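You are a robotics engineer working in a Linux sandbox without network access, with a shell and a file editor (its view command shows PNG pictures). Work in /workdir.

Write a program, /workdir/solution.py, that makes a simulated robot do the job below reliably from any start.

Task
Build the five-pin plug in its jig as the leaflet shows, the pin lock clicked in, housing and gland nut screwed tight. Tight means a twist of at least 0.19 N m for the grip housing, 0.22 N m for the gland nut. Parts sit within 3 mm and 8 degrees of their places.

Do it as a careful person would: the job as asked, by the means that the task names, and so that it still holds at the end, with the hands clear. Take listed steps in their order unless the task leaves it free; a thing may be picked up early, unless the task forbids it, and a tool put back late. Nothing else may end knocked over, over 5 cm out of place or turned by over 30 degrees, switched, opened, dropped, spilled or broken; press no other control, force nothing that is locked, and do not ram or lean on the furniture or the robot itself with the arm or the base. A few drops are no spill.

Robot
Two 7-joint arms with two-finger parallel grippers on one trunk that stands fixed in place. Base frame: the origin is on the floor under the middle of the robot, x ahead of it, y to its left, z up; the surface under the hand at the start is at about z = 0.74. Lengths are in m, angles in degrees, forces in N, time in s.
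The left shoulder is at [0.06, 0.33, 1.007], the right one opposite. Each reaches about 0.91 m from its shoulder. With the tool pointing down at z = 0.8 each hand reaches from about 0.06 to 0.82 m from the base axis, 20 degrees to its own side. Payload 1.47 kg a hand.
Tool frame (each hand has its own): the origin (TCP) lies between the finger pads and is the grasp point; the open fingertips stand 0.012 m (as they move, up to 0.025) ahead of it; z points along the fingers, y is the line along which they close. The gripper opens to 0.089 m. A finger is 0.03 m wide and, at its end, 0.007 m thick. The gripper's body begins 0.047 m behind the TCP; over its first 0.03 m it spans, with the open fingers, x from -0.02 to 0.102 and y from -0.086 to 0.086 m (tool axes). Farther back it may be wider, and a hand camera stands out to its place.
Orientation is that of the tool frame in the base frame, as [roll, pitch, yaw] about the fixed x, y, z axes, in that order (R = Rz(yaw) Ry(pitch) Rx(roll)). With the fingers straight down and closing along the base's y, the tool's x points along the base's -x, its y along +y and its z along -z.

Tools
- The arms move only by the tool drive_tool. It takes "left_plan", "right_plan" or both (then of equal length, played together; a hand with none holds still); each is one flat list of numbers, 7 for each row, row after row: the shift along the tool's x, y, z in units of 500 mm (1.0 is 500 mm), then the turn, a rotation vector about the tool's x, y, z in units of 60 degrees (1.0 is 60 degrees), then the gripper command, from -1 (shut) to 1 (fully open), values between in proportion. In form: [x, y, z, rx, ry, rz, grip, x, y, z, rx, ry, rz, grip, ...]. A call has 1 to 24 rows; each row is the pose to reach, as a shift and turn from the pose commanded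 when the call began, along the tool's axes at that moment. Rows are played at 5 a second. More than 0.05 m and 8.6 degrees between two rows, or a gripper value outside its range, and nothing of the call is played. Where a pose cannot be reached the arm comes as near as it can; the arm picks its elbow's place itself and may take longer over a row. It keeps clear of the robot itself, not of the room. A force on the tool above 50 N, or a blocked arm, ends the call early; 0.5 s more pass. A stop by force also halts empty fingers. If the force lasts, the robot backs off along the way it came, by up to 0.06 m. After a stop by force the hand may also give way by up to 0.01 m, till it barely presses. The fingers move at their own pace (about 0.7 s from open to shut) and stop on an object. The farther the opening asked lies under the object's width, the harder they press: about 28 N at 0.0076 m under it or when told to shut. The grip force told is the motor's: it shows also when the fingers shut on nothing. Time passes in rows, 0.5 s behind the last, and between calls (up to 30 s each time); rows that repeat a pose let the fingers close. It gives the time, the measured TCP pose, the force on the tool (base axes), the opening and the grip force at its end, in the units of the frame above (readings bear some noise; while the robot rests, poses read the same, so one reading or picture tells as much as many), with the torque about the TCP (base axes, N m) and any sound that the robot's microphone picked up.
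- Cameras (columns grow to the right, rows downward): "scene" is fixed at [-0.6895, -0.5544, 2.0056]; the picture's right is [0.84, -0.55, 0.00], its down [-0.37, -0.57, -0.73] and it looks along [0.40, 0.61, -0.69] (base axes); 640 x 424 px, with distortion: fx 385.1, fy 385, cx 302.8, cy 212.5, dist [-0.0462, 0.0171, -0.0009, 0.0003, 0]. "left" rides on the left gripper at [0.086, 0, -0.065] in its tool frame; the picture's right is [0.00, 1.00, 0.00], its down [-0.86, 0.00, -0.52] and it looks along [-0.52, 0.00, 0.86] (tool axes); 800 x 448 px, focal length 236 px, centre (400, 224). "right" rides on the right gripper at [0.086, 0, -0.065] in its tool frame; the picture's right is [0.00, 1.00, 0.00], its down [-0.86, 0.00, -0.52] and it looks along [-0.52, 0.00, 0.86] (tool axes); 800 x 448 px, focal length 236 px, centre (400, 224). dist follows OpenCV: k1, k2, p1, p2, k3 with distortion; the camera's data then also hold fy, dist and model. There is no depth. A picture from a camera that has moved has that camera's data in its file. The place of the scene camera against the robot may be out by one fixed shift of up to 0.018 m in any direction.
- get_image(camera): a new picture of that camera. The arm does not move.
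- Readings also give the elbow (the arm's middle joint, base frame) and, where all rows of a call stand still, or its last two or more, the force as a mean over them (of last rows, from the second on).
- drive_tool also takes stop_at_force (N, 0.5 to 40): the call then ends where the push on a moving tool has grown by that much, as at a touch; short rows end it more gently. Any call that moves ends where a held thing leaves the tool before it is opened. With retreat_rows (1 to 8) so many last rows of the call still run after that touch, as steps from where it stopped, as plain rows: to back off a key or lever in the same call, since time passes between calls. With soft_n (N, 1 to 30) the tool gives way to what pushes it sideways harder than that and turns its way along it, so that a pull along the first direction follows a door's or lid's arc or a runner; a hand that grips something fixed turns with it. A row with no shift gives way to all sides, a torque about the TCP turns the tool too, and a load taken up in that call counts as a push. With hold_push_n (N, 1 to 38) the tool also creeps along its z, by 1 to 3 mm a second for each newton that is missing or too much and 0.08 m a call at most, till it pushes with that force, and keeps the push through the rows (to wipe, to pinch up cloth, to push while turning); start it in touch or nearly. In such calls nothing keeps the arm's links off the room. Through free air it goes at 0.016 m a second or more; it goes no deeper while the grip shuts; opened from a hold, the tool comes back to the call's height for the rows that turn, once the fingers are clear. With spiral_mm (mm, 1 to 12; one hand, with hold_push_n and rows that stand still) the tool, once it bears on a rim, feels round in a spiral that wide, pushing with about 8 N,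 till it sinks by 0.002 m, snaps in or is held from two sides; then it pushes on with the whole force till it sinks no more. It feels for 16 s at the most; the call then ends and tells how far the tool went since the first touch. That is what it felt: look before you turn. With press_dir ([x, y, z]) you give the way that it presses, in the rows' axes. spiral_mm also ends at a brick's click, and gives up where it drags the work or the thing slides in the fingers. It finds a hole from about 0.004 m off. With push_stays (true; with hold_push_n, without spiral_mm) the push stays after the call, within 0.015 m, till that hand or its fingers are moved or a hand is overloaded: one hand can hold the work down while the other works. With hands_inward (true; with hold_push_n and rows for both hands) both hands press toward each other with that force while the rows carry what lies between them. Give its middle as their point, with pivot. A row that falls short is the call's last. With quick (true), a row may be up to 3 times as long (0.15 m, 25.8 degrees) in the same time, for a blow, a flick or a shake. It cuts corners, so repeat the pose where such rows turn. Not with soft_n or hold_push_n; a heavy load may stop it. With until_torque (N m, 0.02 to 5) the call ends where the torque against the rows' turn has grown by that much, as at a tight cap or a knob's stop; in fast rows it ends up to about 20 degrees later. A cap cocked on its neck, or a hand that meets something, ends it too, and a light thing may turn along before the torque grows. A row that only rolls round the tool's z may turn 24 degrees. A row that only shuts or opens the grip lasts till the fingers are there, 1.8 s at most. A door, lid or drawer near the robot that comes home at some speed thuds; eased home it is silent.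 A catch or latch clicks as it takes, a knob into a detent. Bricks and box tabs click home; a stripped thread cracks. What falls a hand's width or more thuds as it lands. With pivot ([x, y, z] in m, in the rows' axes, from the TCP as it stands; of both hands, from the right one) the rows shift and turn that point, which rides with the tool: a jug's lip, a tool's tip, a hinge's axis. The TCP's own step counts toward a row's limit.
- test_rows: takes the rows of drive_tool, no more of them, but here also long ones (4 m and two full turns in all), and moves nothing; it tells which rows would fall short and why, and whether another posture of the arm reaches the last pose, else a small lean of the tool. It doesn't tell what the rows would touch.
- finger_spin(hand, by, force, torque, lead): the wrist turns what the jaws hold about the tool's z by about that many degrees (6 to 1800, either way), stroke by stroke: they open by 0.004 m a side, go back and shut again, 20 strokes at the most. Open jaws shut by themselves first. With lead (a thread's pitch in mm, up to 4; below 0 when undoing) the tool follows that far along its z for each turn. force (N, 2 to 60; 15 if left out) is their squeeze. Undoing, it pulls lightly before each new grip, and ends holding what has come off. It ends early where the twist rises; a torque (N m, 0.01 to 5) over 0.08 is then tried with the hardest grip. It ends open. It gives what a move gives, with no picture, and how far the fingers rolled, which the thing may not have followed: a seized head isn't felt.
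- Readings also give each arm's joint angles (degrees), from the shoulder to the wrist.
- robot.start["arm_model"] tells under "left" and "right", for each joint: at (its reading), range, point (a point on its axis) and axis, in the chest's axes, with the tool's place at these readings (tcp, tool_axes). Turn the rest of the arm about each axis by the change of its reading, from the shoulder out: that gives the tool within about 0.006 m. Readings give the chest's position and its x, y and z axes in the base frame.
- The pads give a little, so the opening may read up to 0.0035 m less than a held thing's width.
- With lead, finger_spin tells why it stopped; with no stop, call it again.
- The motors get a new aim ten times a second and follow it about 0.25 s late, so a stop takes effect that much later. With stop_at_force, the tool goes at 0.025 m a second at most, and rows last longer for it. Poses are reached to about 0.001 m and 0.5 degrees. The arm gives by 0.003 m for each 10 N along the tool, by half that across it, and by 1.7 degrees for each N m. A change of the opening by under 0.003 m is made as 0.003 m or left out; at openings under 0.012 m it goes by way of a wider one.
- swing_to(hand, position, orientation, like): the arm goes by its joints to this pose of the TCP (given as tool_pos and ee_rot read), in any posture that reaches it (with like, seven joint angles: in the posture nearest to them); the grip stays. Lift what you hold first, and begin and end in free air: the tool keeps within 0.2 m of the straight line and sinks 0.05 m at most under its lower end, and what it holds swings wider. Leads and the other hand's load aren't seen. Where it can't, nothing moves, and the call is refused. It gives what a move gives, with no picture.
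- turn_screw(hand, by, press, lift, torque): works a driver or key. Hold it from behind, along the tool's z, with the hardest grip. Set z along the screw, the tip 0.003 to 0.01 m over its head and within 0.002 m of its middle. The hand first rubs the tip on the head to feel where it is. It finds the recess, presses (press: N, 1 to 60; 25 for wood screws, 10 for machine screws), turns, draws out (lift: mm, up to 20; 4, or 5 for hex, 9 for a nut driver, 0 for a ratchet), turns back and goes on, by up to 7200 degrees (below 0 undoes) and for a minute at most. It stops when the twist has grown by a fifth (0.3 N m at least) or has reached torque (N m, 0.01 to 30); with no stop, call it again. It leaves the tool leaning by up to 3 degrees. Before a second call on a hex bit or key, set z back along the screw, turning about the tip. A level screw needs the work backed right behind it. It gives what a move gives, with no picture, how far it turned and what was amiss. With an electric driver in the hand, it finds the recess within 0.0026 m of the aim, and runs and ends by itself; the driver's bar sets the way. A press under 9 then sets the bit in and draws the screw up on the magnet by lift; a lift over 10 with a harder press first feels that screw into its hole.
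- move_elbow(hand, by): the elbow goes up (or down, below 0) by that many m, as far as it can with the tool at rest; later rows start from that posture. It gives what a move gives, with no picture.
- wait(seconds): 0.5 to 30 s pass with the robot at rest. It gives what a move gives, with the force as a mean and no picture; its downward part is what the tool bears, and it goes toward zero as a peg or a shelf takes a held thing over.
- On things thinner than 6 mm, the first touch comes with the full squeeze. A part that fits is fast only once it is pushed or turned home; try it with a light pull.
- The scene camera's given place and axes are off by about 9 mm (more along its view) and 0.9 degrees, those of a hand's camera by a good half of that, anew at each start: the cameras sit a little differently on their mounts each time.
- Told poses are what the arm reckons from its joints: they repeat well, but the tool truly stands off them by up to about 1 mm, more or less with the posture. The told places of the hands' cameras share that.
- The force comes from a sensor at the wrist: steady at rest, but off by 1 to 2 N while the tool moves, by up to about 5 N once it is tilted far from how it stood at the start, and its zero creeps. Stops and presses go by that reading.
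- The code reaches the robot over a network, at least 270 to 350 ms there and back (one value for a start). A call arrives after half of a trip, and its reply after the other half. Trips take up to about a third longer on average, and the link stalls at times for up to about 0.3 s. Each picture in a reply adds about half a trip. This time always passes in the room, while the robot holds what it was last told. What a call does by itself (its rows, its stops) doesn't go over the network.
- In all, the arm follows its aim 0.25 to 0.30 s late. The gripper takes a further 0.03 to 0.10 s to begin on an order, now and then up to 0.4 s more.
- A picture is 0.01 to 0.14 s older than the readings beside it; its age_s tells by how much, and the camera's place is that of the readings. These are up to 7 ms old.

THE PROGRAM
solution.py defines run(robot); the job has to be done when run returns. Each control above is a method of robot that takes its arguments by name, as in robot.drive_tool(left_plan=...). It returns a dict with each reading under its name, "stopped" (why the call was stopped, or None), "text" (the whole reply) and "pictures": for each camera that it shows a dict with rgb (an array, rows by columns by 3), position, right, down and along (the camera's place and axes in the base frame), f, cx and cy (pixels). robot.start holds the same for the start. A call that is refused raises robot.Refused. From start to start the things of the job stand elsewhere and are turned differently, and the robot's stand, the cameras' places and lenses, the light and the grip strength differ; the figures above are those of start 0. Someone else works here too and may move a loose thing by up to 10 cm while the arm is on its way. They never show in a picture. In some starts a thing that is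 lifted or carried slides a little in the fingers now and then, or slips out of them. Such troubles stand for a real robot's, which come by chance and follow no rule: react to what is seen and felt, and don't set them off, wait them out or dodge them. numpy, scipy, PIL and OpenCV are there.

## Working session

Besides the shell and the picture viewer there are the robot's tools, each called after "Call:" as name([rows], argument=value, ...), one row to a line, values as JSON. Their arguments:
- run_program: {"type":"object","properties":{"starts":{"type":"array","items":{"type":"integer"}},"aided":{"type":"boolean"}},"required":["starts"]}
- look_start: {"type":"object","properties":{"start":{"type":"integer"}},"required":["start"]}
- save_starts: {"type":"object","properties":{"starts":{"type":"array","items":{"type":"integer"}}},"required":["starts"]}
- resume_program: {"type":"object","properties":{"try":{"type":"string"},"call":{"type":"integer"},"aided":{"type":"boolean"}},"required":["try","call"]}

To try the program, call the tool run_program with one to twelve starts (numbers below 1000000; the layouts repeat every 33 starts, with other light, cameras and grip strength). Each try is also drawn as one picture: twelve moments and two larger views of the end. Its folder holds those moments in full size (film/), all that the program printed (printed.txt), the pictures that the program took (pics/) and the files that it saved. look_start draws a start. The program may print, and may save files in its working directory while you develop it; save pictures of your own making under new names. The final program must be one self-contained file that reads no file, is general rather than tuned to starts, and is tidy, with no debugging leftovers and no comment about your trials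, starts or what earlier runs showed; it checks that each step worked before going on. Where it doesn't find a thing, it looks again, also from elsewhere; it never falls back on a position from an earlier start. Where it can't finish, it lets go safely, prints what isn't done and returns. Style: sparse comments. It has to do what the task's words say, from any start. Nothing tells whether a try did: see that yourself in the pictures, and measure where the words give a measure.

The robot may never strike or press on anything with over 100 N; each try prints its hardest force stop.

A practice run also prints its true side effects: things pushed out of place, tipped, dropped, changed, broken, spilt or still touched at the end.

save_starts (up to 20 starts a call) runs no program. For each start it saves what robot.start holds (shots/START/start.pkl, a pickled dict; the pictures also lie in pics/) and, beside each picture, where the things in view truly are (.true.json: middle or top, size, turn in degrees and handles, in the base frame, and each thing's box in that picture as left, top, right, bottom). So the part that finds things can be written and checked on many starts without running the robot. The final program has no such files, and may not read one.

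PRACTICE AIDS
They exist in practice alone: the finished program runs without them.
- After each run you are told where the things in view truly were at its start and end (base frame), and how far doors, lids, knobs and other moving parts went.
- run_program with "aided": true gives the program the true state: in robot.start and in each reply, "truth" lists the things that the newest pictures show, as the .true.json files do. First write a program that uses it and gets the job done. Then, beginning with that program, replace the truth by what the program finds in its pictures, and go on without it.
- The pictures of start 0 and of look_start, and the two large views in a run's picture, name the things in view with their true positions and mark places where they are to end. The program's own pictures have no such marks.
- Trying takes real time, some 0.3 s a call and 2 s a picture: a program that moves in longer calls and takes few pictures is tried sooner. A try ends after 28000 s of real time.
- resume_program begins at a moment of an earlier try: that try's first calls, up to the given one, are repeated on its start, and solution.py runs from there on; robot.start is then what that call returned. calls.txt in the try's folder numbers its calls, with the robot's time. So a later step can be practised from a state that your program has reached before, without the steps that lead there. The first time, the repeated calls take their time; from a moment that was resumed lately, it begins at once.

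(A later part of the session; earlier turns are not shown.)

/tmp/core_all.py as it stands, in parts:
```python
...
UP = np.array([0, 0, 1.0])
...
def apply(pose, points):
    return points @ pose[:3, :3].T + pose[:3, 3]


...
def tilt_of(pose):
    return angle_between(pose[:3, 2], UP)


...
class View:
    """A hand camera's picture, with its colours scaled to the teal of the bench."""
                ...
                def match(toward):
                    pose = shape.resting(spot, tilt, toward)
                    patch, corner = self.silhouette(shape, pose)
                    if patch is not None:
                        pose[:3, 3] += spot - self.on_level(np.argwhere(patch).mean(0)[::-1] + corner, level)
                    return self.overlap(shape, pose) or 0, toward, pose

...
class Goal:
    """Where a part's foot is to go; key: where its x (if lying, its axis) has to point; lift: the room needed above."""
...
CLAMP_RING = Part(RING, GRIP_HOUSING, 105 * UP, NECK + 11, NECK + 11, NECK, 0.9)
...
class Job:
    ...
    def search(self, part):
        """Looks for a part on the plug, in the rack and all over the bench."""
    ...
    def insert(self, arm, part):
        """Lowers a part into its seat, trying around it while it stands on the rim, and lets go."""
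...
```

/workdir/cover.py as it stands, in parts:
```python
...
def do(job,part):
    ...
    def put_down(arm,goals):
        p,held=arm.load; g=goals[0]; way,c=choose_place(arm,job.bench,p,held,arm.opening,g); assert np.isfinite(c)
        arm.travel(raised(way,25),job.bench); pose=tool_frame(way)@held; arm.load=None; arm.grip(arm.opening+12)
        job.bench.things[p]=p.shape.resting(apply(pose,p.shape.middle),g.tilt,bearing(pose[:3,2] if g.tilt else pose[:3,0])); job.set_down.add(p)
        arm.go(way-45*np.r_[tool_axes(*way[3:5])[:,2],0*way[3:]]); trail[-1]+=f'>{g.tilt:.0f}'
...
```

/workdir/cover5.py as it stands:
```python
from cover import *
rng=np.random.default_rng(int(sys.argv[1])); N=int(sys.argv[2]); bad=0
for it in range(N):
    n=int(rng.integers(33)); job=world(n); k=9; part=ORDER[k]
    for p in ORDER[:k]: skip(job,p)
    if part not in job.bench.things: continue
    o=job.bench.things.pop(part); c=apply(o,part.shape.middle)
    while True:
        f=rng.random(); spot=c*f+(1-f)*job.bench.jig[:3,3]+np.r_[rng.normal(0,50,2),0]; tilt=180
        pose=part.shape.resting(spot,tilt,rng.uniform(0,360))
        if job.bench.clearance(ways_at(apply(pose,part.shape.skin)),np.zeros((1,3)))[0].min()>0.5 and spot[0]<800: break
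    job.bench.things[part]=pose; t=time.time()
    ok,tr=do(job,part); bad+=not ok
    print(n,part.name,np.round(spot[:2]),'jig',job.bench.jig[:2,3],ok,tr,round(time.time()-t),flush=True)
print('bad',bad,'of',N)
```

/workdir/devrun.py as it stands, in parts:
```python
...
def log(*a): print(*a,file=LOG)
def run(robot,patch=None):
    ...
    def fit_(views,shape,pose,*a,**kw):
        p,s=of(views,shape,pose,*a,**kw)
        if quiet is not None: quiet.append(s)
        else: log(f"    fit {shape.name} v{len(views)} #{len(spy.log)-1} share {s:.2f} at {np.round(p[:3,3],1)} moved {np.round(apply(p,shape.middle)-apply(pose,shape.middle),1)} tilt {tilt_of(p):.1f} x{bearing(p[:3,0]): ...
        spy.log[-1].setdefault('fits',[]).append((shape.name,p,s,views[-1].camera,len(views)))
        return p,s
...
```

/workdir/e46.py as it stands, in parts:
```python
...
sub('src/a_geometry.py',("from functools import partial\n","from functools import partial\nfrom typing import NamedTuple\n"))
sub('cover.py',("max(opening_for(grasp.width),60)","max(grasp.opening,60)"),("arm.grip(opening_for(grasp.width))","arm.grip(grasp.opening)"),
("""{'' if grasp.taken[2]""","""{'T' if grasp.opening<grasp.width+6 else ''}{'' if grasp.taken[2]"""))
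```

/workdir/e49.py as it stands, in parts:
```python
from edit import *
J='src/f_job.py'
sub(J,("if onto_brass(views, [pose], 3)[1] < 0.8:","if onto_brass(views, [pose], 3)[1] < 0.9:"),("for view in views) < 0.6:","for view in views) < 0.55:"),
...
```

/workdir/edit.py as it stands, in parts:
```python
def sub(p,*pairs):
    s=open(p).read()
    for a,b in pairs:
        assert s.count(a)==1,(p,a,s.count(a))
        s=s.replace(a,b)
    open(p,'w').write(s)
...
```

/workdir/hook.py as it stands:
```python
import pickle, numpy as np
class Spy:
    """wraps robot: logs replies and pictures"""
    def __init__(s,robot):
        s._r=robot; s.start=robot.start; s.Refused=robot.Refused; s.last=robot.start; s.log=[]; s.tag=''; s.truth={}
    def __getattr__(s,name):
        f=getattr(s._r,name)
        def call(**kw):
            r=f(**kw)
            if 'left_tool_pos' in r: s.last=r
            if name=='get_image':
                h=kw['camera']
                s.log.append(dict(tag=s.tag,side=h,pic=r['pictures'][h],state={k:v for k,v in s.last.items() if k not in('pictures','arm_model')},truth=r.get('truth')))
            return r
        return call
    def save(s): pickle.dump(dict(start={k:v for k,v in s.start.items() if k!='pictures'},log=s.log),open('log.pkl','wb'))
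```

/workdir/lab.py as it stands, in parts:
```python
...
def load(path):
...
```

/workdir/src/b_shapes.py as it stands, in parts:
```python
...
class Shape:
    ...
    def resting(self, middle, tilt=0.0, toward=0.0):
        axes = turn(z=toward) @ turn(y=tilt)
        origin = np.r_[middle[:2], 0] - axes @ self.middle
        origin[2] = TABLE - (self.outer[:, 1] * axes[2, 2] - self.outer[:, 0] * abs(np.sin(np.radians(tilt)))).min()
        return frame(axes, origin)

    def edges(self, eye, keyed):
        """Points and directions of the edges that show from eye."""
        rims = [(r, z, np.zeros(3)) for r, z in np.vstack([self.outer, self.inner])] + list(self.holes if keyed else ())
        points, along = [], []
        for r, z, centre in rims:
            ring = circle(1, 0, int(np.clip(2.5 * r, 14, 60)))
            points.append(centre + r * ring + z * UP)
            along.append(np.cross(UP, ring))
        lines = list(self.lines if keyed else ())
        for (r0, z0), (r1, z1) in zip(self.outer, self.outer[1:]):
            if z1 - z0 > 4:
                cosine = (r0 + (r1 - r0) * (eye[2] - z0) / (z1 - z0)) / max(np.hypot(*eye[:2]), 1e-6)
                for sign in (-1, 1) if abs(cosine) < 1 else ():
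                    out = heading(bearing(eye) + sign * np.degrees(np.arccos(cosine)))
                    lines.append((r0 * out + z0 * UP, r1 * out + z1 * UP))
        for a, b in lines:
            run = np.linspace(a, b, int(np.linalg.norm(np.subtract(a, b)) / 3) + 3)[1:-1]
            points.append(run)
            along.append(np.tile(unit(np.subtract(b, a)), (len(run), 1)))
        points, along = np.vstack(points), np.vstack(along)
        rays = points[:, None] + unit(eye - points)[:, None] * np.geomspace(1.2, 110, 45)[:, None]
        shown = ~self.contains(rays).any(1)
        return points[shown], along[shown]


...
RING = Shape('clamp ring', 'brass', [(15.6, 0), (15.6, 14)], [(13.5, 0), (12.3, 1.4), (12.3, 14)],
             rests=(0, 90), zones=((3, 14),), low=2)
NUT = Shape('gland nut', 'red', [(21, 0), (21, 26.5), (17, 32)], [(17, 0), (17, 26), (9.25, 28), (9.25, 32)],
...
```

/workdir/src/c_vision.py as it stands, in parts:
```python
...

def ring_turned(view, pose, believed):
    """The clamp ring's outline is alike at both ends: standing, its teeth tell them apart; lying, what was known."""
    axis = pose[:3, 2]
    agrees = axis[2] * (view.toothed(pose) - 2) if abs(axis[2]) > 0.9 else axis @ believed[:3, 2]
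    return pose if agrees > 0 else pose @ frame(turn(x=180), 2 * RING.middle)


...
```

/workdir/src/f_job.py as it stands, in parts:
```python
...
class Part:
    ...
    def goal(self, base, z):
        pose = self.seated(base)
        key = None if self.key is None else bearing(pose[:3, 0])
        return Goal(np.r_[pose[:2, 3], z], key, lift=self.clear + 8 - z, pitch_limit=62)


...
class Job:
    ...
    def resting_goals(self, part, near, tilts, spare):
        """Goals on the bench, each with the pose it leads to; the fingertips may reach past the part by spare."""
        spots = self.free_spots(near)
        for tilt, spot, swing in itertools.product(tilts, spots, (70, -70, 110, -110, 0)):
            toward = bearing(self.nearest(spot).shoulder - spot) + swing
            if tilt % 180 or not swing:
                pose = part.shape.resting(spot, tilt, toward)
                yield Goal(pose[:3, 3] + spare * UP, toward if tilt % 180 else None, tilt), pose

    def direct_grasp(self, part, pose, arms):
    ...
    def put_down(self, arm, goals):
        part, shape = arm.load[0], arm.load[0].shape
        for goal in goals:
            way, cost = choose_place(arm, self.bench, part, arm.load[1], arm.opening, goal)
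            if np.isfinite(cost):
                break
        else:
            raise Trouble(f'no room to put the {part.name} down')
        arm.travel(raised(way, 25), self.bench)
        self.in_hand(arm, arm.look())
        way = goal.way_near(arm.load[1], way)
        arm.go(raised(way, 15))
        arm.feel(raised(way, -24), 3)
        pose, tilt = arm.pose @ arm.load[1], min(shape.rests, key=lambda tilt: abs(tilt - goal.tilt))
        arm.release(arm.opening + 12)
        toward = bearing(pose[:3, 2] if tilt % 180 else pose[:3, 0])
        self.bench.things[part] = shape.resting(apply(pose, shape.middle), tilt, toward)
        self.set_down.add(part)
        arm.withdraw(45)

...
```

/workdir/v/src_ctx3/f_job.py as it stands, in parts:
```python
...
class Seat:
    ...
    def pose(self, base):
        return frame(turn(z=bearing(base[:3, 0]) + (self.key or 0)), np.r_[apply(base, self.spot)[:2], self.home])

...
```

```bash
cd /workdir && python3 - <<'EOF'
from edit import *
sub('src/b_shapes.py',("""             rests=(0, 90), zones=((3, 14),), low=2)""","""             rests=(0, 90), leans=(104,), zones=((3, 14),), low=2)"""),
("""    def edges(self, eye, keyed):""","""    def sunk(self, tilt):
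        return min(self.rests, key=lambda rest: abs(rest - tilt))

    def edges(self, eye, keyed):"""))
sub('src/f_job.py',("""                pose = part.shape.resting(spot, tilt, toward)
                yield Goal(pose[:3, 3] + spare * UP, toward if tilt % 180 else None, tilt), pose
""","""                pose, rest = (part.shape.resting(spot, angle, toward) for angle in (tilt, part.shape.sunk(tilt)))
                yield Goal(pose[:3, 3] + spare * UP, toward if tilt % 180 else None, tilt), rest
"""),
("""pose, tilt = arm.pose @ arm.load[1], min(shape.rests, key=lambda tilt: abs(tilt - goal.tilt))""","""pose, tilt = arm.pose @ arm.load[1], shape.sunk(goal.tilt)"""))
sub('cover.py',("p.shape.resting(apply(pose,p.shape.middle),g.tilt,","p.shape.resting(apply(pose,p.shape.middle),p.shape.sunk(g.tilt),"))
EOF
for s in 1 2; do timeout 500 python3 cover5.py $s 8 > /tmp/c5_$s.txt 2>&1 & done; wait; cat /tmp/c5_[12].txt
```

```text
15 clamp ring [ 648. -152.] jig [680.   0.] True ['r20>104', 'r30>0', 'l-5@-5'] 111
16 clamp ring [549.  13.] jig [630.   0.] True ['l15>104', 'l30>0', 'r0@0'] 42
12 clamp ring [ 658. -323.] jig [630.   0.] True ['r15>104', 'r30>0', 'r0@0'] 105
13 clamp ring [ 669. -243.] jig [630. -50.] True ['r20>104', 'r30>0', 'r0@0'] 117
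13 clamp ring [ 765. -421.] jig [630. -50.] True ['r15>104', 'r30>0', 'r0@0'] 67
17 clamp ring [633. -34.] jig [630.  50.] True ['r20>104', 'r30>0', 'l0@0'] 34
27 clamp ring [645. -44.] jig [630. 100.] True ['r15>104', 'r30>0', 'l0@0'] 135
8 clamp ring [523. -98.] jig [ 630. -100.] True ['r20>104', 'r30>0', 'r0@0'] 127
6 clamp ring [ 636. -147.] jig [680.  50.] True ['r15>104', 'r30>0', 'l0@0'] 115
21 clamp ring [ 602. -355.] jig [ 630. -100.] True ['r20>104', 'r30>0', 'r0@0'] 93
```

```bash
cd /workdir && cat > exp11.py <<'EOF'
"""the ring is first taken for upside down, so that it is flipped twice"""
from devrun import *
import devrun
def patch(job,spy,log):
    ot=View.toothed; n=[0]
    def th(s,pose):
        r=ot(s,pose); fake=CLAMP_RING not in job.set_down
        t=[t for t in spy.log[-1]['truth'] or [] if t['name']=='clamp ring']
        log('!!! TOOTHED',round(float(r),1),'fake' if fake else '','true tilt',t and t[0]['tilt'],f'#{len(spy.log)-1}')
        return 1.0 if fake else r
    View.toothed=th
    oi=Job.inspect
    def ins(s,view,part):
        b=s.bench.things[part]; r=oi(s,view,part)
        if part is CLAMP_RING:
            t=[t for t in spy.log[-1]['truth'] or [] if t['name']=='clamp ring']
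            log('!!! INSPECT',r,'believed',np.round(b[:3,3]),round(tilt_of(b)),'now',part in s.bench.things and (np.round(s.bench.things[part][:3,3]),round(tilt_of(s.bench.things[part]))),t and (t[0]['centre'],t[0]['tilt']))
        return r
    Job.inspect=ins
def run(robot): devrun.run(robot,patch)
EOF
cat > solution.py <<'EOF'
import sys; sys.path.insert(0,'/workdir')
from exp11 import run
EOF
cat ev.sh ev2.sh lg.sh
```

```text
#!/bin/bash
# events of runs
for r in runs/$1*; do echo "== $r $(grep -c TOUCH $r/dev.txt) touches; picks $(grep -c '> t.* pick' $r/dev.txt); $(tail -1 $r/dev.txt)"; grep -E "slid=True|!!!|Error|Trouble|NOT PLACED|> t.* survey|heard" $r/dev.txt | sed 's/ key0.0//g; s/truetilt/tt/g; s/ q[-0-9,]*//' | grep -v "hold_push.*snap" | tr -s ' ' | cut -c1-200 | head -${2:-14}; done
#!/bin/bash
for r in runs/$1*; do echo "== $r $(tail -1 $r/dev.txt)"; grep -E "!!!|Error" $r/dev.txt | grep -v "slipped out" | sed 's/!!! //; s/While putting in the [a-z ]*: /> /' | tr -s ' ' | uniq -c | sed 's/^ *1 //; s/^ *//' | tr '\n' ';' | sed 's/;INJECT/\nINJECT/g; s/LANDED [a-z ]*/→/g; s/INJECT //g' | cut -c1-260; echo; done
#!/bin/bash
# lg.sh run from-pattern nlines [grep-v pattern]
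awk -v p="$2" '$0~p{f=1} f' runs/$1/dev.txt | sed 's/ q[-0-9,]*//; s/stopped in row [0-9]* ([a-z]* hand): //; s/; the commanded.*//; s/.stop_at_force.: /saf/; s/ key0.0//; s/np.float64//' | tr -s ' ' | grep -v -E "${4:-^$}" | cut -c1-190 | head -$3
```

Call:
run_program(starts=[3,12,16,27], aided=true)

```text
start 3: the program ran to its end; ended at 1164 s after 493 calls; force stops 0; side effects: none; picture: runs/057_start3/film.png
truly, at the start (base frame, m): front shell middle [0.812, 0.22, 0.774], turned 19.0 degrees; brass pin middle [0.7, 0.17, 0.783], turned -90.0 degrees; brass pin middle [0.7, 0.14, 0.783], turned -90.0 degrees; green-banded earth pin middle [0.7, 0.11, 0.785], turned -90.0 degrees; brass pin middle [0.7, 0.08, 0.783], turned -90.0 degrees; brass pin middle [0.7, 0.05, 0.783], turned -90.0 degrees; cord seal middle [0.602, -0.249, 0.75], turned 71.0 degrees; clamp ring middle [0.645, -0.433, 0.747], turned -166.0 degrees; pin lock middle [0.563, -0.339, 0.76], turned -101.0 degrees; grip housing middle [0.749, -0.148, 0.766], turned 69.0 degrees; gland nut middle [0.753, -0.026, 0.756], turned -18.0 degrees; leaflet middle [0.913, -0.159, 0.873], turned -91.0 degrees
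truly, at the end (base frame, m): front shell middle [0.628, -0.101, 0.786], turned -90.0 degrees; brass pin middle [0.625, -0.086, 0.797], turned -91.0 degrees; brass pin middle [0.642, -0.092, 0.797], turned -42.0 degrees; green-banded earth pin middle [0.615, -0.101, 0.794], turned -43.0 degrees; brass pin middle [0.642, -0.11, 0.797], turned -117.0 degrees; brass pin middle [0.625, -0.115, 0.797], turned -44.0 degrees; cord seal middle [0.63, -0.101, 0.908], turned 71.0 degrees; pin lock middle [0.63, -0.101, 0.833], turned -90.0 degrees; grip housing middle [0.63, -0.101, 0.855], turned 86.0 degrees; gland nut middle [0.753, -0.026, 0.756], turned -18.0 degrees; two-way adapter middle [0.568, 0.771, 0.749], turned 10.0 degrees

start 12: the program ran to its end; ended at 1510 s after 582 calls; force stops 0; side effects: none; picture: runs/057_start12/film.png
truly, at the start (base frame, m): front shell middle [0.533, 0.228, 0.774], turned -144.0 degrees; brass pin middle [0.7, 0.27, 0.783], turned -90.0 degrees; brass pin middle [0.7, 0.24, 0.783], turned -90.0 degrees; green-banded earth pin middle [0.7, 0.21, 0.785], turned -90.0 degrees; brass pin middle [0.7, 0.18, 0.783], turned -90.0 degrees; brass pin middle [0.7, 0.15, 0.783], turned -90.0 degrees; cord seal middle [0.543, -0.248, 0.75], turned -62.0 degrees; clamp ring middle [0.583, -0.386, 0.747], turned -119.0 degrees; pin lock middle [0.47, -0.195, 0.76], turned 18.0 degrees; grip housing middle [0.698, -0.324, 0.766], turned 23.0 degrees; gland nut middle [0.56, -0.132, 0.756], turned -116.0 degrees
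truly, at the end (base frame, m): front shell middle [0.628, 0.0, 0.786], turned -89.0 degrees; brass pin middle [0.642, -0.008, 0.797], turned -96.0 degrees; cord seal middle [0.631, 0.0, 0.908], turned -64.0 degrees; pin lock middle [0.63, 0.0, 0.833], turned -88.0 degrees; grip housing middle [0.63, 0.0, 0.855], turned 73.0 degrees; gland nut middle [0.63, 0.0, 0.909], turned -131.0 degrees; scrap tray middle [0.64, -0.68, 0.755], turned -90.0 degrees

start 16: the program ran to its end; ended at 1358 s after 530 calls; force stops 0; side effects: none; picture: runs/057_start16/film.png
truly, at the start (base frame, m): front shell middle [0.516, 0.105, 0.774], turned 129.0 degrees; brass pin middle [0.7, 0.27, 0.783], turned -90.0 degrees; brass pin middle [0.7, 0.24, 0.783], turned -90.0 degrees; green-banded earth pin middle [0.7, 0.21, 0.785], turned -90.0 degrees; brass pin middle [0.7, 0.18, 0.783], turned -90.0 degrees; brass pin middle [0.7, 0.15, 0.783], turned -90.0 degrees; cord seal middle [0.5, -0.121, 0.75], turned 175.0 degrees; clamp ring middle [0.558, -0.022, 0.747], turned -74.0 degrees; pin lock middle [0.732, -0.041, 0.76], turned 143.0 degrees; grip housing middle [0.598, -0.175, 0.766], turned 120.0 degrees; gland nut middle [0.504, -0.18, 0.756], turned -160.0 degrees
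truly, at the end (base frame, m): front shell middle [0.628, 0.0, 0.786], turned -89.0 degrees; clamp ring middle [0.629, 0.0, 0.914], turned 52.0 degrees; grip housing middle [0.63, 0.0, 0.855], turned -79.0 degrees; gland nut middle [0.63, 0.0, 0.909], turned -152.0 degrees; scrap tray middle [0.64, -0.68, 0.755], turned -90.0 degrees

start 27: the program ran to its end; ended at 1170 s after 500 calls; force stops 0; side effects: none; picture: runs/057_start27/film.png
truly, at the start (base frame, m): front shell middle [0.744, 0.468, 0.774], turned -151.0 degrees; brass pin middle [0.7, 0.37, 0.783], turned -90.0 degrees; brass pin middle [0.7, 0.34, 0.783], turned -90.0 degrees; green-banded earth pin middle [0.7, 0.31, 0.785], turned -90.0 degrees; brass pin middle [0.7, 0.28, 0.783], turned -90.0 degrees; brass pin middle [0.7, 0.25, 0.783], turned -90.0 degrees; cord seal middle [0.74, -0.18, 0.75], turned -5.0 degrees; clamp ring middle [0.748, 0.027, 0.747], turned 29.0 degrees; pin lock middle [0.751, 0.126, 0.76], turned 15.0 degrees; grip housing middle [0.631, -0.109, 0.766], turned 132.0 degrees; gland nut middle [0.492, -0.199, 0.756], turned 157.0 degrees
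truly, at the end (base frame, m): front shell middle [0.628, 0.1, 0.786], turned -90.0 degrees; cord seal middle [0.631, 0.1, 0.908], turned 15.0 degrees; grip housing middle [0.63, 0.1, 0.855], turned -49.0 degrees; gland nut middle [0.63, 0.1, 0.909], turned 104.0 degrees; scrap tray middle [0.64, -0.58, 0.755], turned -90.0 degrees; wheel guard middle [0.63, -0.84, 0.864], turned -90.0 degrees
```

```bash
cd /workdir && for r in runs/057_*; do echo == $r; grep -E "!!!" $r/dev.txt | tr -s ' ' | sed 's/array//' | cut -c1-170; done
```

```text
== runs/057_start12
!!! While putting in the earth pin: the earth pin slipped out of the fingers
!!! While putting in the grip housing: the grip housing slipped out of the fingers
!!! TOOTHED 3.8 fake true tilt 0 #104
!!! INSPECT False believed [ 583. -388. 740.] 0 now (([ 582., -386., 754.]), 180) ([0.583, -0.386, 0.747], 0)
!!! TOOTHED 3.3 fake true tilt 0 #105
!!! INSPECT True believed [ 582. -386. 754.] 180 now (([ 582., -386., 754.]), 180) ([0.583, -0.386, 0.747], 0)
!!! INSPECT True believed [ 662. -294. 756.] 90 now (([ 663., -291., 756.]), 90) ([0.662, -0.297, 0.756], 90)
!!! TOOTHED 1.1 true tilt [] #111
!!! INSPECT False believed [ 660. -199. 740.] 0 now (([ 660., -200., 754.]), 180) []
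!!! TOOTHED 0.8 true tilt [] #112
!!! INSPECT True believed [ 660. -200. 754.] 180 now (([ 660., -200., 754.]), 180) []
!!! INSPECT True believed [ 677. -314. 756.] 90 now (([ 676., -310., 756.]), 90) ([0.679, -0.317, 0.756], 90)
!!! TOOTHED 4.0 true tilt 0 #118
!!! INSPECT True believed [ 660. -200. 740.] 0 now (([ 660., -200., 740.]), 0) ([0.661, -0.2, 0.747], 0)
== runs/057_start16
!!! While putting in the grip housing: the grip housing slipped out of the fingers
!!! TOOTHED 6.5 fake true tilt 0 #85
!!! INSPECT False believed [557. -23. 740.] 0 now (([557., -22., 754.]), 180) ([0.558, -0.022, 0.747], 0)
!!! TOOTHED 3.3 fake true tilt 0 #86
!!! INSPECT True believed [557. -22. 754.] 180 now (([558., -23., 754.]), 180) ([0.558, -0.022, 0.747], 0)
!!! INSPECT True believed [485. 64. 756.] 90 now (([489., 65., 756.]), 90) ([0.483, 0.061, 0.756], 90)
!!! TOOTHED 1.5 true tilt 180 #92
!!! INSPECT False believed [440. 160. 740.] 0 now (([440., 160., 754.]), 180) ([0.44, 0.159, 0.747], 180)
!!! TOOTHED 1.1 true tilt 180 #93
!!! INSPECT True believed [440. 160. 754.] 180 now (([439., 159., 754.]), 180) ([0.44, 0.159, 0.747], 180)
!!! INSPECT True believed [446. 43. 756.] 90 now (([450., 43., 756.]), 90) ([0.444, 0.039, 0.756], 90)
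!!! TOOTHED 5.7 true tilt 0 #99
!!! INSPECT True believed [440. 161. 740.] 0 now (([439., 160., 740.]), 0) ([0.439, 0.16, 0.747], 0)
== runs/057_start27
!!! TOOTHED 7.3 fake true tilt 0 #73
!!! INSPECT False believed [749. 27. 740.] 0 now (([748., 28., 754.]), 180) ([0.748, 0.027, 0.747], 0)
!!! TOOTHED 2.8 fake true tilt 0 #74
!!! INSPECT True believed [748. 28. 754.] 180 now (([748., 25., 754.]), 180) ([0.748, 0.027, 0.747], 0)
!!! INSPECT True believed [498. -12. 756.] 90 now (([497., -8., 756.]), 90) ([0.498, -0.016, 0.756], 90)
!!! TOOTHED 1.0 true tilt 180 #80
!!! INSPECT False believed [459. 80. 740.] 0 now (([459., 80., 754.]), 180) ([0.458, 0.079, 0.747], 180)
!!! TOOTHED 1.1 true tilt 180 #81
!!! INSPECT True believed [459. 80. 754.] 180 now (([459., 80., 754.]), 180) ([0.458, 0.079, 0.747], 180)
!!! INSPECT True believed [464. 205. 756.] 90 now (([466., 208., 756.]), 90) ([0.461, 0.202, 0.756], 90)
!!! TOOTHED 7.8 true tilt 0 #87
!!! INSPECT True believed [540. 280. 740.] 0 now (([540., 280., 740.]), 0) ([0.54, 0.279, 0.747], 0)
== runs/057_start3
!!! TOOTHED 4.1 fake true tilt 0 #78
!!! INSPECT False believed [ 645. -433. 740.] 0 now (([ 644., -433., 754.]), 180) ([0.645, -0.433, 0.747], 0)
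!!! TOOTHED 4.5 fake true tilt 0 #79
!!! INSPECT True believed [ 644. -433. 754.] 180 now (([ 644., -433., 754.]), 180) ([0.645, -0.433, 0.747], 0)
!!! INSPECT True believed [ 524. -454. 756.] 90 now (([ 523., -449., 756.]), 90) ([0.519, -0.455, 0.756], 90)
!!! TOOTHED 1.0 true tilt 180 #85
!!! INSPECT False believed [ 440. -380. 740.] 0 now (([ 439., -381., 754.]), 180) ([0.439, -0.381, 0.747], 180)
!!! TOOTHED 0.9 true tilt 180 #86
!!! INSPECT True believed [ 439. -381. 754.] 180 now (([ 439., -381., 754.]), 180) ([0.439, -0.381, 0.747], 180)
!!! INSPECT True believed [ 524. -454. 756.] 90 now (([ 525., -451., 756.]), 90) ([0.521, -0.456, 0.756], 90)
!!! TOOTHED 3.8 true tilt 0 #92
!!! INSPECT True believed [ 440. -380. 740.] 0 now (([ 439., -380., 740.]), 0) ([0.44, -0.379, 0.747], 0)
!!! While putting in the gland nut: the right arm does not reach its goal
!!! While putting in the gland nut: the right arm does not reach its goal
!!! While putting in the gland nut: the right arm does not reach its goal
!!! While putting in the gland nut: the right arm does not reach its goal
!!! While putting in the gland nut: the right arm does not reach its goal
!!! While putting in the gland nut: the right arm does not reach its goal
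!!! While putting in the gland nut: the right arm does not reach its goal
!!! While putting in the gland nut: the right arm does not reach its goal
!!! Not done: putting in the gland nut, tightening the gland nut
```

```bash
cd /workdir && awk '/=========== clamp ring/{f=1} f' runs/057_start3/dev.txt | grep -v -E "^    fit|colour" | sed 's/stopped in row [0-9]* ([a-z]* hand): //; s/; the commanded.*//; s/.stop_at_force.: /saf/; s/ key0.0//; s/np.float64//; s/F\[[^]]*\] Mz[-0-9.]*//' | tr -s ' ' | cut -c1-170 | awk '/> t.* insert/{f=1} f' | head -70
```

```text
 > t1098.7 insert clamp ring
 . t1101.8 r drive n10 [ 566.5 -127.6 985.8 -190.3 0.1 0. ] w30.8 g25.3 q144,-35,-104,94,-35,79,55 
 . t1103.2 r drive n3 [ 630.7 -101. 956.7 -190.2 0.1 0. ] w30.8 g25.5 q161,-47,-115,76,-42,82,54 
 > INHAND clamp ring slid=False before err[ 0.2 -0.1 0.9] truetilt 0 after err[ 0.2 -0. 1.5] key0.0 truetilt 0 d[-0. -0.1 -0.6] r-0.0 shares 0.77 0.82
 . t1105.2 r drive n1 [ 630.2 -100.8 949. -190.2 0.1 0. ] w30.8 g25.4 q161,-47,-115,77,-42,82,55 
 . t1106.2 r drive n1 [ 630.3 -100.9 947.2 -190.2 0.1 0. ] w30.8 g25.7 q161,-47,-115,78,-42,81,55 
 . t1107.7 r drive n7 {saf4} [ 630.1 -100.3 944.4 -190.2 0.1 0. ] w30.8 g25.2 q161,-47,-115,78,-42,81,55 TOUCH
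 . t1109.7 r drive n6 {saf10} [ 631. -101. 934.3 -190.2 -0. 0. ] w30.8 g24.8 q161,-48,-115,79,-43,80,55 
 . t1111.6 r drive n2 [ 631. -101.1 934.3 -190.2 0.1 0. ] w40.8 g0.1 q161,-48,-115,79,-43,80,55 
 . t1113.0 r drive n3 [ 630.7 -101.4 970.9 -190.1 0.3 0. ] w40.8 g0.1 q162,-46,-114,74,-42,85,54 
 > t1113.0 on_plug clamp ring
 . t1114.7 r drive n2 [ 630.8 -101.8 970.5 -190.2 0.5 0. ] w70.0 g0.0 q162,-47,-114,74,-41,85,54 
 . t1116.8 r drive n6 [ 625.1 -95.3 989.4 -229.9 0.5 0. ] w70.0 g0.1 q164,-42,-119,73,-36,84,92 
 . t1122.2 r drive n19 [ 629.9 -108.9 990.8 -89.8 -0.3 0. ] w70.0 g0.1 q158,-55,-99,72,-54,94,-42 
 > ONPLUG clamp ring True placed
 > t1122.2 put_in =========== gland nut
 grasp gland nut: ('right', array([ 750. , -26. , 768.9, -180. , -15. , 0. ]), (23.8), array([ 629., -100., 903.]), 0.0) 0.9s
 > t1122.2 pick gland nut [753. -26. 740.] tilt 0
 . t1125.1 r drive n2 [ 629.8 -108.9 990.8 -89.8 -0.3 0. ] w60.0 g0.1 q158,-55,-99,72,-54,94,-42 
 . t1126.9 r drive n3 [ 673.2 -90.7 989.9 -110. 0.1 0. ] w60.0 g0.0 q174,-59,-108,49,-55,99,-30 
 . t1128.9 r drive n5 [ 738.3 -65.2 845.8 -109.9 -20.2 0. ] w60.0 g0.0 q163,-75,-106,63,-60,66,-30 
 grasp gland nut: ('right', array([ 749.5, -27.4, 769. , -180. , -15. , 0. ]), (23.4), array([ 630., -101., 903.]), 0.0) 0.6s
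 . t1131.3 r drive n2 [ 738.4 -65.5 845.7 -109.9 -20.2 0. ] w56.0 g0.2 q163,-75,-106,63,-60,66,-30 
 . t1134.3 r drive n10 [ 748.8 -29.5 815.1 -177.5 -15.2 0. ] w56.0 g0.0 q175,-87,-90,54,-98,81,48 
 . t1135.4 r drive n1 [ 748.9 -29.5 815.3 -177.4 -15.2 0. ] w56.0 g0.1 q175,-86,-90,54,-98,81,48 
 . t1136.4 r drive n1 [ 748.8 -30.4 814.2 -178.4 -15.3 0. ] w56.0 g0.1 q175,-88,-88,54,-101,83,48 
 . t1137.5 r drive n1 [ 748.6 -30.2 814.1 -178.9 -15.3 0. ] w56.0 g0.0 q175,-88,-88,54,-101,83,49 
 . t1138.5 r drive n1 [ 748.6 -29.9 815. -179.6 -15.7 0. ] w56.0 g0.0 q175,-88,-88,55,-101,83,50 
 . t1140.1 r drive n1 [ 748.8 -30.3 815. -179.6 -15.7 0. ] w56.0 g0.0 q175,-88,-88,55,-101,83,50 
 . t1141.2 r drive n1 [ 748.4 -30. 815. -179.6 -15.2 0. ] w56.0 g0.0 q176,-88,-88,54,-101,83,50 
 . t1142.2 r drive n1 [ 748.2 -28.5 815. -179.6 -15.2 0. ] w56.0 g0.1 q176,-88,-88,54,-101,83,50 
 . t1143.3 r drive n1 [ 747.8 -29.4 814.8 -180. -15.6 0. ] w56.0 g0.1 q175,-88,-88,55,-101,83,51 
!!! While putting in the gland nut: the right arm does not reach its goal
 > t1143.3 recover 
 . t1145.0 r drive n5 [ 748.2 -31.2 854.2 -179.9 -15.8 0. ] w56.0 g0.0 q176,-82,-92,54,-94,83,50 
 . t1146.0 r drive n2 [ 747.8 -33.5 859.8 -180.5 -15.8 0. ] w56.0 g0.0 q175,-81,-92,54,-94,83,50 
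 . t1147.1 r drive n2 [ 747.8 -33.4 864.3 -180.4 -15.8 0. ] w56.0 g0.0 q175,-81,-92,54,-94,84,50 
 . t1148.1 r drive n2 [ 747.8 -33.4 867.1 -180.5 -15.8 0. ] w56.0 g0.0 q176,-81,-92,54,-93,84,50 
!!! While putting in the gland nut: the right arm does not reach its goal
 > t1148.1 recover 
 . t1149.2 r drive n3 [ 747.5 -34.8 873.1 -180.5 -15.8 0. ] w56.0 g0.1 q175,-80,-91,54,-93,84,50 
!!! While putting in the gland nut: the right arm does not reach its goal
 > t1149.2 recover 
 . t1150.2 r drive n3 [ 748. -36.4 880.5 -180.4 -16.3 0. ] w56.0 g0.1 q175,-79,-91,54,-93,84,50 
!!! While putting in the gland nut: the right arm does not reach its goal
 > t1150.2 recover 
 . t1151.3 r drive n3 [ 746.9 -37.2 887. -180.8 -16.2 0. ] w56.0 g0.0 q175,-79,-91,54,-93,85,50 
!!! While putting in the gland nut: the right arm does not reach its goal
 > t1151.3 recover 
 . t1152.4 r drive n3 [ 746.7 -38.5 896.1 -180.7 -16.2 0. ] w56.0 g0.1 q175,-78,-91,53,-92,86,50 
!!! While putting in the gland nut: the right arm does not reach its goal
 > t1152.4 recover 
 . t1153.4 r drive n3 [ 746.5 -39.3 903.4 -180.8 -16.2 0. ] w56.0 g0.0 q176,-78,-91,53,-92,86,49 
!!! While putting in the gland nut: the right arm does not reach its goal
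 > t1153.4 recover 
 . t1154.5 r drive n3 [ 746.3 -40.5 910.9 -180.8 -16.3 0. ] w56.0 g0.0 q175,-77,-90,53,-92,87,49 
!!! While putting in the gland nut: the right arm does not reach its goal
!!! Not done: putting in the gland nut, tightening the gland nut
 > t1154.5 recover 
 . t1155.5 r drive n3 [ 746.4 -42.3 918.9 -181.1 -16.4 0. ] w56.0 g0.1 q176,-76,-90,52,-91,88,49 
 . t1160.5 r drive n20 [ 359.6 -579.9 1048.3 -220. -0.1 0. ] w56.0 g0.0 q70,-81,-50,114,-62,120,56 
 . t1163.6 r swing n0 [ 359.7 -580.1 1049.7 -220.1 0.2 0. ] w56.0 g0.1 q-38,-17,-1,121,0,76,1 
mount left [1.5 0.35 2.23] [0.3 0.11 0.4 ] [-0.64 -0.27 -0.09]
mount right [-0.03 -1.15 1.57] [0.13 0.32 0.04] [-0.9 1.06 0.21]
real 830
```

```bash
cd /workdir && python3 - <<'EOF'
import pickle,glob,re,numpy as np
s=pickle.load(open('shots/0/start.pkl','rb'))
for h in('left','right'): print(h,s['arm_model'][h]['range'])
rows=[]
for f in sorted(glob.glob('runs/0[345]*/dev.txt')):
    Q={'l':[],'r':[]}
    for l in open(f):
        m=re.search(r'\. t[\d.]+ ([lr]) (\w+) .* q([-\d,]+)',l)
        if m: Q[m[1]].append(list(map(int,m[3].split(','))))
    out=[]
    for h in 'lr':
        q=np.array(Q[h][3:])
        if len(q): out.append(f"{h} q1 {q[:,0].min()}..{q[:,0].max()} q2 {q[:,1].min()}..{q[:,1].max()} q3 {q[:,2].min()}..{q[:,2].max()} q5 {abs(q[:,4]).max()}")
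    print(f.split('/')[1],' | '.join(out))
EOF
```

```text
left [[-175.0, 175.0], [-116.0, 118.0], [-175.0, 175.0], [-3.0, 181.0], [-175.0, 175.0], [-95.0, 178.0], [-175.0, 175.0]]
right [[-175.0, 175.0], [-116.0, 118.0], [-175.0, 175.0], [-3.0, 181.0], [-175.0, 175.0], [-95.0, 178.0], [-175.0, 175.0]]
030_start16 l q1 -86..62 q2 -57..60 q3 -56..64 q5 94 | r q1 -139..69 q2 -62..82 q3 -56..142 q5 66
030_start17 l q1 -143..57 q2 -64..88 q3 -43..145 q5 53 | r q1 -39..112 q2 -56..56 q3 -151..30 q5 38
030_start18 l q1 -145..40 q2 -74..93 q3 -42..147 q5 76 | r q1 -136..112 q2 -56..85 q3 -152..138 q5 60
030_start19 l q1 -66..36 q2 -25..62 q3 -26..64 q5 53 | r q1 -87..47 q2 -38..53 q3 -55..54 q5 85
032_start13 l q1 -80..24 q2 -25..68 q3 -5..60 q5 50 | r q1 -88..45 q2 -35..63 q3 -54..66 q5 55
032_start22 l q1 -138..15 q2 -61..62 q3 -5..141 q5 52 | r q1 -143..47 q2 -37..62 q3 -55..124 q5 59
033_start14 l q1 -151..15 q2 -25..68 q3 -6..127 q5 52 | r q1 -84..47 q2 -38..72 q3 -56..54 q5 46
033_start20 l q1 -86..32 q2 -26..64 q3 -6..64 q5 53 | r q1 -142..48 q2 -38..65 q3 -56..123 q5 70
033_start21 l q1 -38..32 q2 -25..67 q3 -14..56 q5 55 | r q1 -82..44 q2 -35..51 q3 -55..55 q5 56
033_start23 l q1 -148..114 q2 -86..67 q3 -47..126 q5 65 | r q1 -85..47 q2 -37..71 q3 -55..67 q5 46
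033_start25 l q1 -64..45 q2 -25..68 q3 -34..68 q5 80 | r q1 -38..44 q2 -36..65 q3 -54..36 q5 34
033_start26 l q1 -81..22 q2 -25..66 q3 -6..60 q5 52 | r q1 -146..47 q2 -38..72 q3 -55..124 q5 45
033_start30 l q1 -76..39 q2 -25..89 q3 -9..72 q5 96 | r q1 -142..36 q2 -32..62 q3 -52..123 q5 50
033_start31 l q1 -83..15 q2 -25..61 q3 -6..62 q5 52 | r q1 -144..47 q2 -38..72 q3 -55..124 q5 87
034_start17 l q1 -154..28 q2 -41..91 q3 -13..130 q5 75 | r q1 -64..76 q2 -42..62 q3 -55..55 q5 40
034_start19 l q1 -70..26 q2 -41..75 q3 -10..64 q5 52 | r q1 -141..47 q2 -43..64 q3 -55..137 q5 60
035_start16 l q1 -153..63 q2 -61..77 q3 -57..151 q5 82 | r q1 -142..48 q2 -63..94 q3 -55..124 q5 77
035_start17 l q1 -153..40 q2 -38..83 q3 -35..138 q5 65 | r q1 -152..65 q2 -52..87 q3 -58..127 q5 74
035_start18 l q1 -145..45 q2 -38..77 q3 -32..147 q5 66 | r q1 -136..61 q2 -39..87 q3 -51..137 q5 60
035_start19 l q1 -127..113 q2 -61..78 q3 -152..124 q5 94 | r q1 -162..50 q2 -70..94 q3 -54..150 q5 81
036_start18 l q1 -54..40 q2 -25..57 q3 -31..67 q5 51 | r q1 -41..57 q2 -31..65 q3 -50..61 q5 68
036_start26 l q1 -80..30 q2 -25..68 q3 -9..60 q5 52 | r q1 -145..46 q2 -37..50 q3 -55..124 q5 45
037_start26 l q1 -79..18 q2 -25..66 q3 -5..60 q5 52 | r q1 -39..47 q2 -37..42 q3 -55..35 q5 29
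038_start26 l q1 -80..24 q2 -25..66 q3 -5..61 q5 53 | r q1 -146..46 q2 -37..73 q3 -55..124 q5 45
040_start107 l q1 -71..30 q2 -25..67 q3 -6..56 q5 55 | r q1 -148..44 q2 -36..73 q3 -54..125 q5 71
042_start107 l q1 -73..59 q2 -59..68 q3 -56..56 q5 56 | r q1 -145..44 q2 -61..51 q3 -54..124 q5 46
042_start110 l q1 -149..59 q2 -58..71 q3 -56..126 q5 85 | r q1 -142..47 q2 -60..56 q3 -55..123 q5 50
042_start111 l q1 -54..42 q2 -39..62 q3 -47..70 q5 53 | r q1 -142..47 q2 -41..57 q3 -55..124 q5 50
042_start112 l q1 -80..54 q2 -39..65 q3 -47..59 q5 80 | r q1 -147..46 q2 -41..70 q3 -55..125 q5 50
043_start107 l q1 -83..34 q2 -39..67 q3 -27..63 q5 56 | r q1 -142..44 q2 -38..50 q3 -54..123 q5 47
044_start111 l q1 -151..12 q2 -39..61 q3 -6..127 q5 52 | r q1 -39..47 q2 -39..49 q3 -55..30 q5 33
045_start110 l q1 -152..21 q2 -39..61 q3 -16..128 q5 52 | r q1 -142..47 q2 -38..60 q3 -56..123 q5 49
046_start111 l q1 -64..66 q2 -45..74 q3 -58..59 q5 37 | r q1 -79..25 q2 -38..55 q3 -27..51 q5 40
047_start113 l q1 -153..66 q2 -45..68 q3 -58..128 q5 67 | r q1 -144..46 q2 -41..59 q3 -55..124 q5 51
047_start114 l q1 -83..42 q2 -63..64 q3 -49..58 q5 56 | r q1 -145..45 q2 -59..67 q3 -50..125 q5 51
047_start115 l q1 -83..50 q2 -62..68 q3 -41..62 q5 79 | r q1 -84..47 q2 -59..56 q3 -55..63 q5 47
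047_start116 l q1 -60..36 q2 -63..59 q3 -35..70 q5 51 | r q1 -38..104 q2 -63..65 q3 -66..32 q5 51
048_start117 l q1 -66..40 q2 -40..58 q3 -45..67 q5 50 | r q1 -82..60 q2 -39..75 q3 -50..61 q5 47
048_start118 l q1 -64..44 q2 -43..67 q3 -36..63 q5 52 | r q1 -43..47 q2 -42..53 q3 -56..53 q5 40
048_start119 l q1 -83..32 q2 -42..63 q3 -32..63 q5 53 | r q1 -138..47 q2 -42..65 q3 -56..122 q5 55
048_start120 l q1 -109..165 q2 -64..66 q3 -125..73 q5 57 | r q1 -81..44 q2 -63..52 q3 -55..56 q5 57
049_start118 l q1 -117..44 q2 -24..83 q3 -5..125 q5 71 | r q1 -132..47 q2 -68..55 q3 -55..142 q5 67
053_start201 r q1 -27..27 q2 -18..31 q3 -11..18 q5 9
054_start201 r q1 -27..38 q2 -18..30 q3 -11..18 q5 25
057_start12 l q1 -144..34 q2 -50..61 q3 -34..141 q5 51 | r q1 -83..58 q2 -44..90 q3 -56..76 q5 48
057_start16 l q1 -164..28 q2 -54..83 q3 -5..152 q5 74 | r q1 -146..48 q2 -41..84 q3 -56..124 q5 69
057_start27 l q1 -132..34 q2 -59..85 q3 -36..141 q5 75 | r q1 -39..71 q2 -66..64 q3 -56..31 q5 63
057_start3 l q1 -150..29 q2 -25..67 q3 -6..126 q5 56 | r q1 -86..176 q2 -98..74 q3 -144..87 q5 101
```

```bash
cd /workdir && awk '/=========== pin lock/{f=1} f' runs/057_start3/dev.txt | grep -E "^  > t|\. t.* r " | sed -E 's/.*\. t([0-9.]+) r (....).* (\[[^]]*\]) F.* q([-0-9,]+).*/\1 \2 \3 \4/' | tr -s ' ' | awk '/^ >/{print; n=0; next} {n++; if(n%4==1) print}' | cut -c1-100 | head -90
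```

```text
 > t496.8 put_in =========== pin lock
 > t496.8 pick pin lock [ 564. -338. 740.] tilt 0
501.9 driv [625.7 -94.3 904.9 -90.1 -0. 0. ] -15,43,54,84,-36,72,-47
514.4 driv [ 563. -338.2 834.4 -179.9 0.2 0. ] -40,22,41,119,-19,46,12
 > t520.3 insert pin lock
522.9 driv [ 630.3 -101.3 924.8 -169.6 0.3 0. ] -9,37,43,81,-25,71,26
528.3 driv [ 631. -100.7 885.4 -169.5 0.3 0. ] -9,40,42,85,-28,66,27
538.5 driv [ 630.9 -100.7 901.6 -169.5 0.4 0. ] -8,39,41,83,-26,68,26
 > t538.5 on_plug pin lock
540.2 driv [ 630.8 -100.5 901.6 -169.5 0.5 0. ] -8,39,41,83,-26,69,26
 > t548.1 click_lock 
550.7 driv [ 629.4 -108.9 922.3 -90.1 -0.2 0. ] -17,42,55,83,-35,73,-49
558.3 driv [ 630.3 -101.4 877.7 -157.8 -0. 0. ] -9,40,41,86,-28,65,16
564.8 driv [ 631. -101.4 905. -157.9 -0.4 0. ] -8,38,42,84,-26,68,15
 > t564.8 put_in =========== grip housing
 > t564.8 pick grip housing [ 730. -197. 775.] tilt 99
582.5 driv [ 630.9 -101. 904.8 -157.8 -0.3 0. ] -8,38,42,84,-26,68,15
606.8 driv [ 753.4 -138.6 818.7 -290.8 10.2 0. ] 4,58,18,56,-8,61,127
 > t612.8 put_down grip housing
616.2 driv [ 713.2 -237.7 801.8 -196.3 10.4 0. ] -7,63,30,52,-22,80,32
625.7 driv [ 677.6 -327.7 773.6 -108.8 10.4 0. ] -25,53,40,82,-45,66,-44
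 > t627.3 pick grip housing [ 697. -271. 775.] tilt 99
629.3 driv [ 680.3 -320. 818.1 -108.8 10.4 0. ] -24,50,41,80,-42,70,-45
639.6 driv [ 676. -336.8 815.3 -109.4 -45.2 0. ] -66,71,69,99,-25,42,-74
 > t645.4 put_down grip housing
648.1 driv [ 604.6 -335.8 865. -109.5 0.1 0. ] -52,36,60,106,-36,60,-47
656.7 driv [ 501.2 -213.3 810.7 -99.9 55. 0. ] 2,48,42,95,-57,104,-18
 > t658.3 pick grip housing [ 500. -220. 740.] tilt 0
659.9 driv [ 506.9 -176.6 836.4 -99.9 55. 0. ] 7,50,41,87,-55,110,-19
669.0 driv [ 499. -220.8 858.9 -170.1 -0.3 0. ] -46,11,61,130,-13,46,14
 > t675.0 insert grip housing
677.0 driv [ 565.2 -126.7 968.5 -160. -0.1 0. ] -28,25,60,98,-23,70,17
685.7 driv [ 630. -100.7 898. -160. -0.2 0. ] -13,42,49,84,-32,69,20
692.2 driv [ 629.8 -100.6 923.9 -159.9 -0.2 0. ] -13,40,49,82,-31,72,19
 > t692.2 on_plug grip housing
693.7 driv [ 629.7 -100.5 924. -159.9 -0.2 0. ] -13,40,49,82,-31,72,19
 > t701.9 tighten 
704.0 driv [ 630. -108.9 985.6 -89.9 -0.2 0. ] -17,42,61,74,-36,84,-50
763.2 fing [ 629.6 -101. 877.5 -158.5 0.9 0. ] 7,35,20,85,-12,63,8
780.9 driv [ 625.3 -94.6 971.8 -230.1 0.1 0. ] 17,28,8,78,-4,74,75
 > t786.2 put_in =========== cord seal
 > t786.2 pick cord seal [ 602. -249. 740.] tilt 0
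789.1 driv [ 630.1 -108.5 972.4 -90.3 -0. 0. ] 1,31,28,78,-15,75,-60
798.7 driv [ 601.5 -249.6 822.5 -170.1 0.1 0. ] -3,25,12,109,-7,46,4
 > t805.0 insert cord seal
807.5 driv [ 564.7 -126.5 985. -170.2 -0.1 0. ] 7,14,17,97,-5,70,15
814.5 driv [ 630.3 -101.2 934.8 -170.2 -0.2 0. ] 10,31,16,82,-9,69,17
 > t817.4 on_plug cord seal
819.1 driv [ 630.5 -101.9 974.6 -170.2 -0.2 0. ] 10,30,16,77,-8,75,17
 > t826.9 put_in =========== clamp ring
 > t826.9 pick clamp ring [ 645. -433. 740.] tilt 0
829.8 driv [ 629.9 -108.5 987.3 -90.2 -0.1 0. ] 2,30,27,76,-14,77,-61
 > t833.0 pick clamp ring [ 644. -433. 754.] tilt 180
864.7 driv [ 640.2 -440.5 848.9 -120. 0.2 0. ] -24,31,16,96,-10,55,-64
902.2 driv [ 648.1 -434.4 813.7 -190.2 14.7 0. ] -11,47,2,72,-1,76,1
908.5 driv [ 648.8 -434.3 769.2 -190.2 15.1 0. ] -11,51,2,73,-1,72,1
 > t909.9 put_down clamp ring
911.5 driv [ 648. -435.2 799.5 -190.2 -0.2 0. ] -11,35,2,96,-2,48,1
921.8 driv [ 531.6 -443.9 766.1 -306.2 -60.9 0. ] 39,64,-45,88,-7,80,128
 > t923.2 pick clamp ring [ 524. -454. 756.] tilt 90
925.8 driv [ 554.2 -412.1 787.8 -306.2 -60.9 0. ] 38,65,-44,79,-6,88,128
936.8 driv [ 506.6 -470.3 816.8 -306. 29.9 0. ] 6,16,-35,130,57,48,55
 > t942.9 put_down clamp ring
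946.6 driv [ 445.4 -364.8 801.1 -290.3 -60.5 0. ] 65,44,-49,120,-16,69,135
953.4 driv [ 445. -366.4 767.2 -290.3 -60.5 0. ] 62,48,-46,119,-14,66,136
 > t954.9 pick clamp ring [ 440. -380. 740.] tilt 0
957.7 driv [ 458.8 -329. 789.4 -290.3 -60.4 0. ] 64,48,-46,113,-13,73,135
 > t960.7 pick clamp ring [ 439. -381. 754.] tilt 180
992.4 driv [ 438.6 -371.9 848.2 -260.2 0. 0. ] 66,-18,-72,144,-25,44,93
1031.8 driv [ 443.5 -382.4 769.7 -190.2 14.7 0. ] 105,-40,-112,130,-42,60,34
 > t1034.7 put_down clamp ring
1039.4 driv [ 531.5 -443.3 791.9 -305.4 -61.1 0. ] 161,-56,-144,84,-62,109,159
1046.6 driv [ 554.4 -412.3 787.7 -305.8 -61. 0. ] 165,-63,-141,74,-64,115,159
 > t1046.6 pick clamp ring [ 524. -454. 756.] tilt 90
1049.2 driv [ 554.3 -412.3 787.9 -305.7 -61.1 0. ] 165,-63,-141,74,-64,115,159
1062.1 driv [ 507. -474.4 813.4 -127. -54.9 0. ] 62,-98,-100,129,-58,50,-59
1069.2 driv [ 506.5 -474.9 798.6 -126.2 -54.9 0. ] 63,-96,-103,128,-55,47,-63
 > t1069.2 put_down clamp ring
1070.4 driv [ 505.5 -474.9 829. -126.3 -54.9 0. ] 62,-94,-99,129,-53,49,-61
1079.4 driv [ 447.8 -369.9 770.3 -130.1 36. 0. ] 130,-49,-115,118,-59,90,-2
 > t1081.1 pick clamp ring [ 440. -380. 740.] tilt 0
1083.7 driv [ 465.1 -349.5 806.5 -130.1 36. 0. ] 132,-48,-112,113,-56,94,-3
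1092.9 driv [ 439.8 -380.2 812. -190.2 0.1 0. ] 83,-38,-91,142,-53,52,41
 > t1098.7 insert clamp ring
1101.8 driv [ 566.5 -127.6 985.8 -190.3 0.1 0. ] 144,-35,-104,94,-35,79,55
1107.7 driv [ 630.1 -100.3 944.4 -190.2 0.1 0. ] 161,-47,-115,78,-42,81,55
 > t1113.0 on_plug clamp ring
1114.7 driv [ 630.8 -101.8 970.5 -190.2 0.5 0. ] 162,-47,-114,74,-41,85,54
 > t1122.2 put_in =========== gland nut
 > t1122.2 pick gland nut [753. -26. 740.] tilt 0
```

```bash
cd /workdir && python3 - <<'EOF'
import glob,re,numpy as np,collections
C=collections.Counter(); ex=[]
for f in sorted(glob.glob('runs/0[345]*/dev.txt')):
    last={}; h=None; n=0; hits=[]
    for l in open(f):
        m=re.search(r'\. t[\d.]+ ([lr]) (\w+) .* q([-\d,]+)',l)
        if m: h=m[1]; last[h]=np.array(list(map(int,m[3].split(','))))
        m=re.match(r'  > t([\d.]+) (pick|on_plug|survey|tighten|click_lock|calibrate|sort_pins|recover) ?([a-z ]*)',l)
        if m and h:
            q=last[h]; n+=1
            if abs(q[[0,2,4]]).max()>90: hits.append(f"{m[2]}:{m[3].strip()}:{h}{q[0]},{q[1]},{q[2]},{q[4]}")
    if hits: print(f.split('/')[1],n,' '.join(hits)[:230])
EOF
```

```text
032_start22 30 on_plug:gland nut:l-124,-49,131,35
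033_start23 30 pick:grip housing:l93,51,-34,-50
033_start30 30 pick:grip housing:l39,57,39,-94
035_start16 70 pick:front shell:l-125,-36,148,68 on_plug:front shell:l-128,-50,145,28 recover::l-128,-47,140,28 on_plug:cord seal:l-131,-47,139,29
035_start19 162 pick:grip housing:r-162,-44,130,60 on_plug:grip housing:r-125,-50,134,34 tighten::r-134,-44,148,22 pick:cord seal:r-122,-54,119,45 pick:cord seal:r-136,-44,146,78 on_plug:cord seal:r-121,-54,118,46 on_plug:cord seal:r-120,-53,116,
049_start118 31 on_plug:clamp ring:r-126,-48,133,33 pick:gland nut:r-132,-45,142,26 on_plug:gland nut:r-126,-47,135,32 tighten::r-132,-46,140,28
057_start12 45 on_plug:grip housing:l-127,-48,139,30
057_start16 40 pick:clamp ring:l-102,-54,124,34 pick:clamp ring:l-148,-53,149,54 pick:clamp ring:l-156,-48,145,56
057_start27 36 on_plug:grip housing:l-125,-39,134,28 tighten::l-119,-43,118,37 pick:cord seal:l-112,-59,95,58
057_start3 44 pick:clamp ring:r165,-63,-141,-64 pick:clamp ring:r132,-47,-112,-56 on_plug:clamp ring:r162,-46,-114,-42 pick:gland nut:r158,-55,-99,-54 recover::r175,-88,-88,-101 recover::r176,-81,-92,-93 recover::r175,-80,-91,-93 recover::r175,
```

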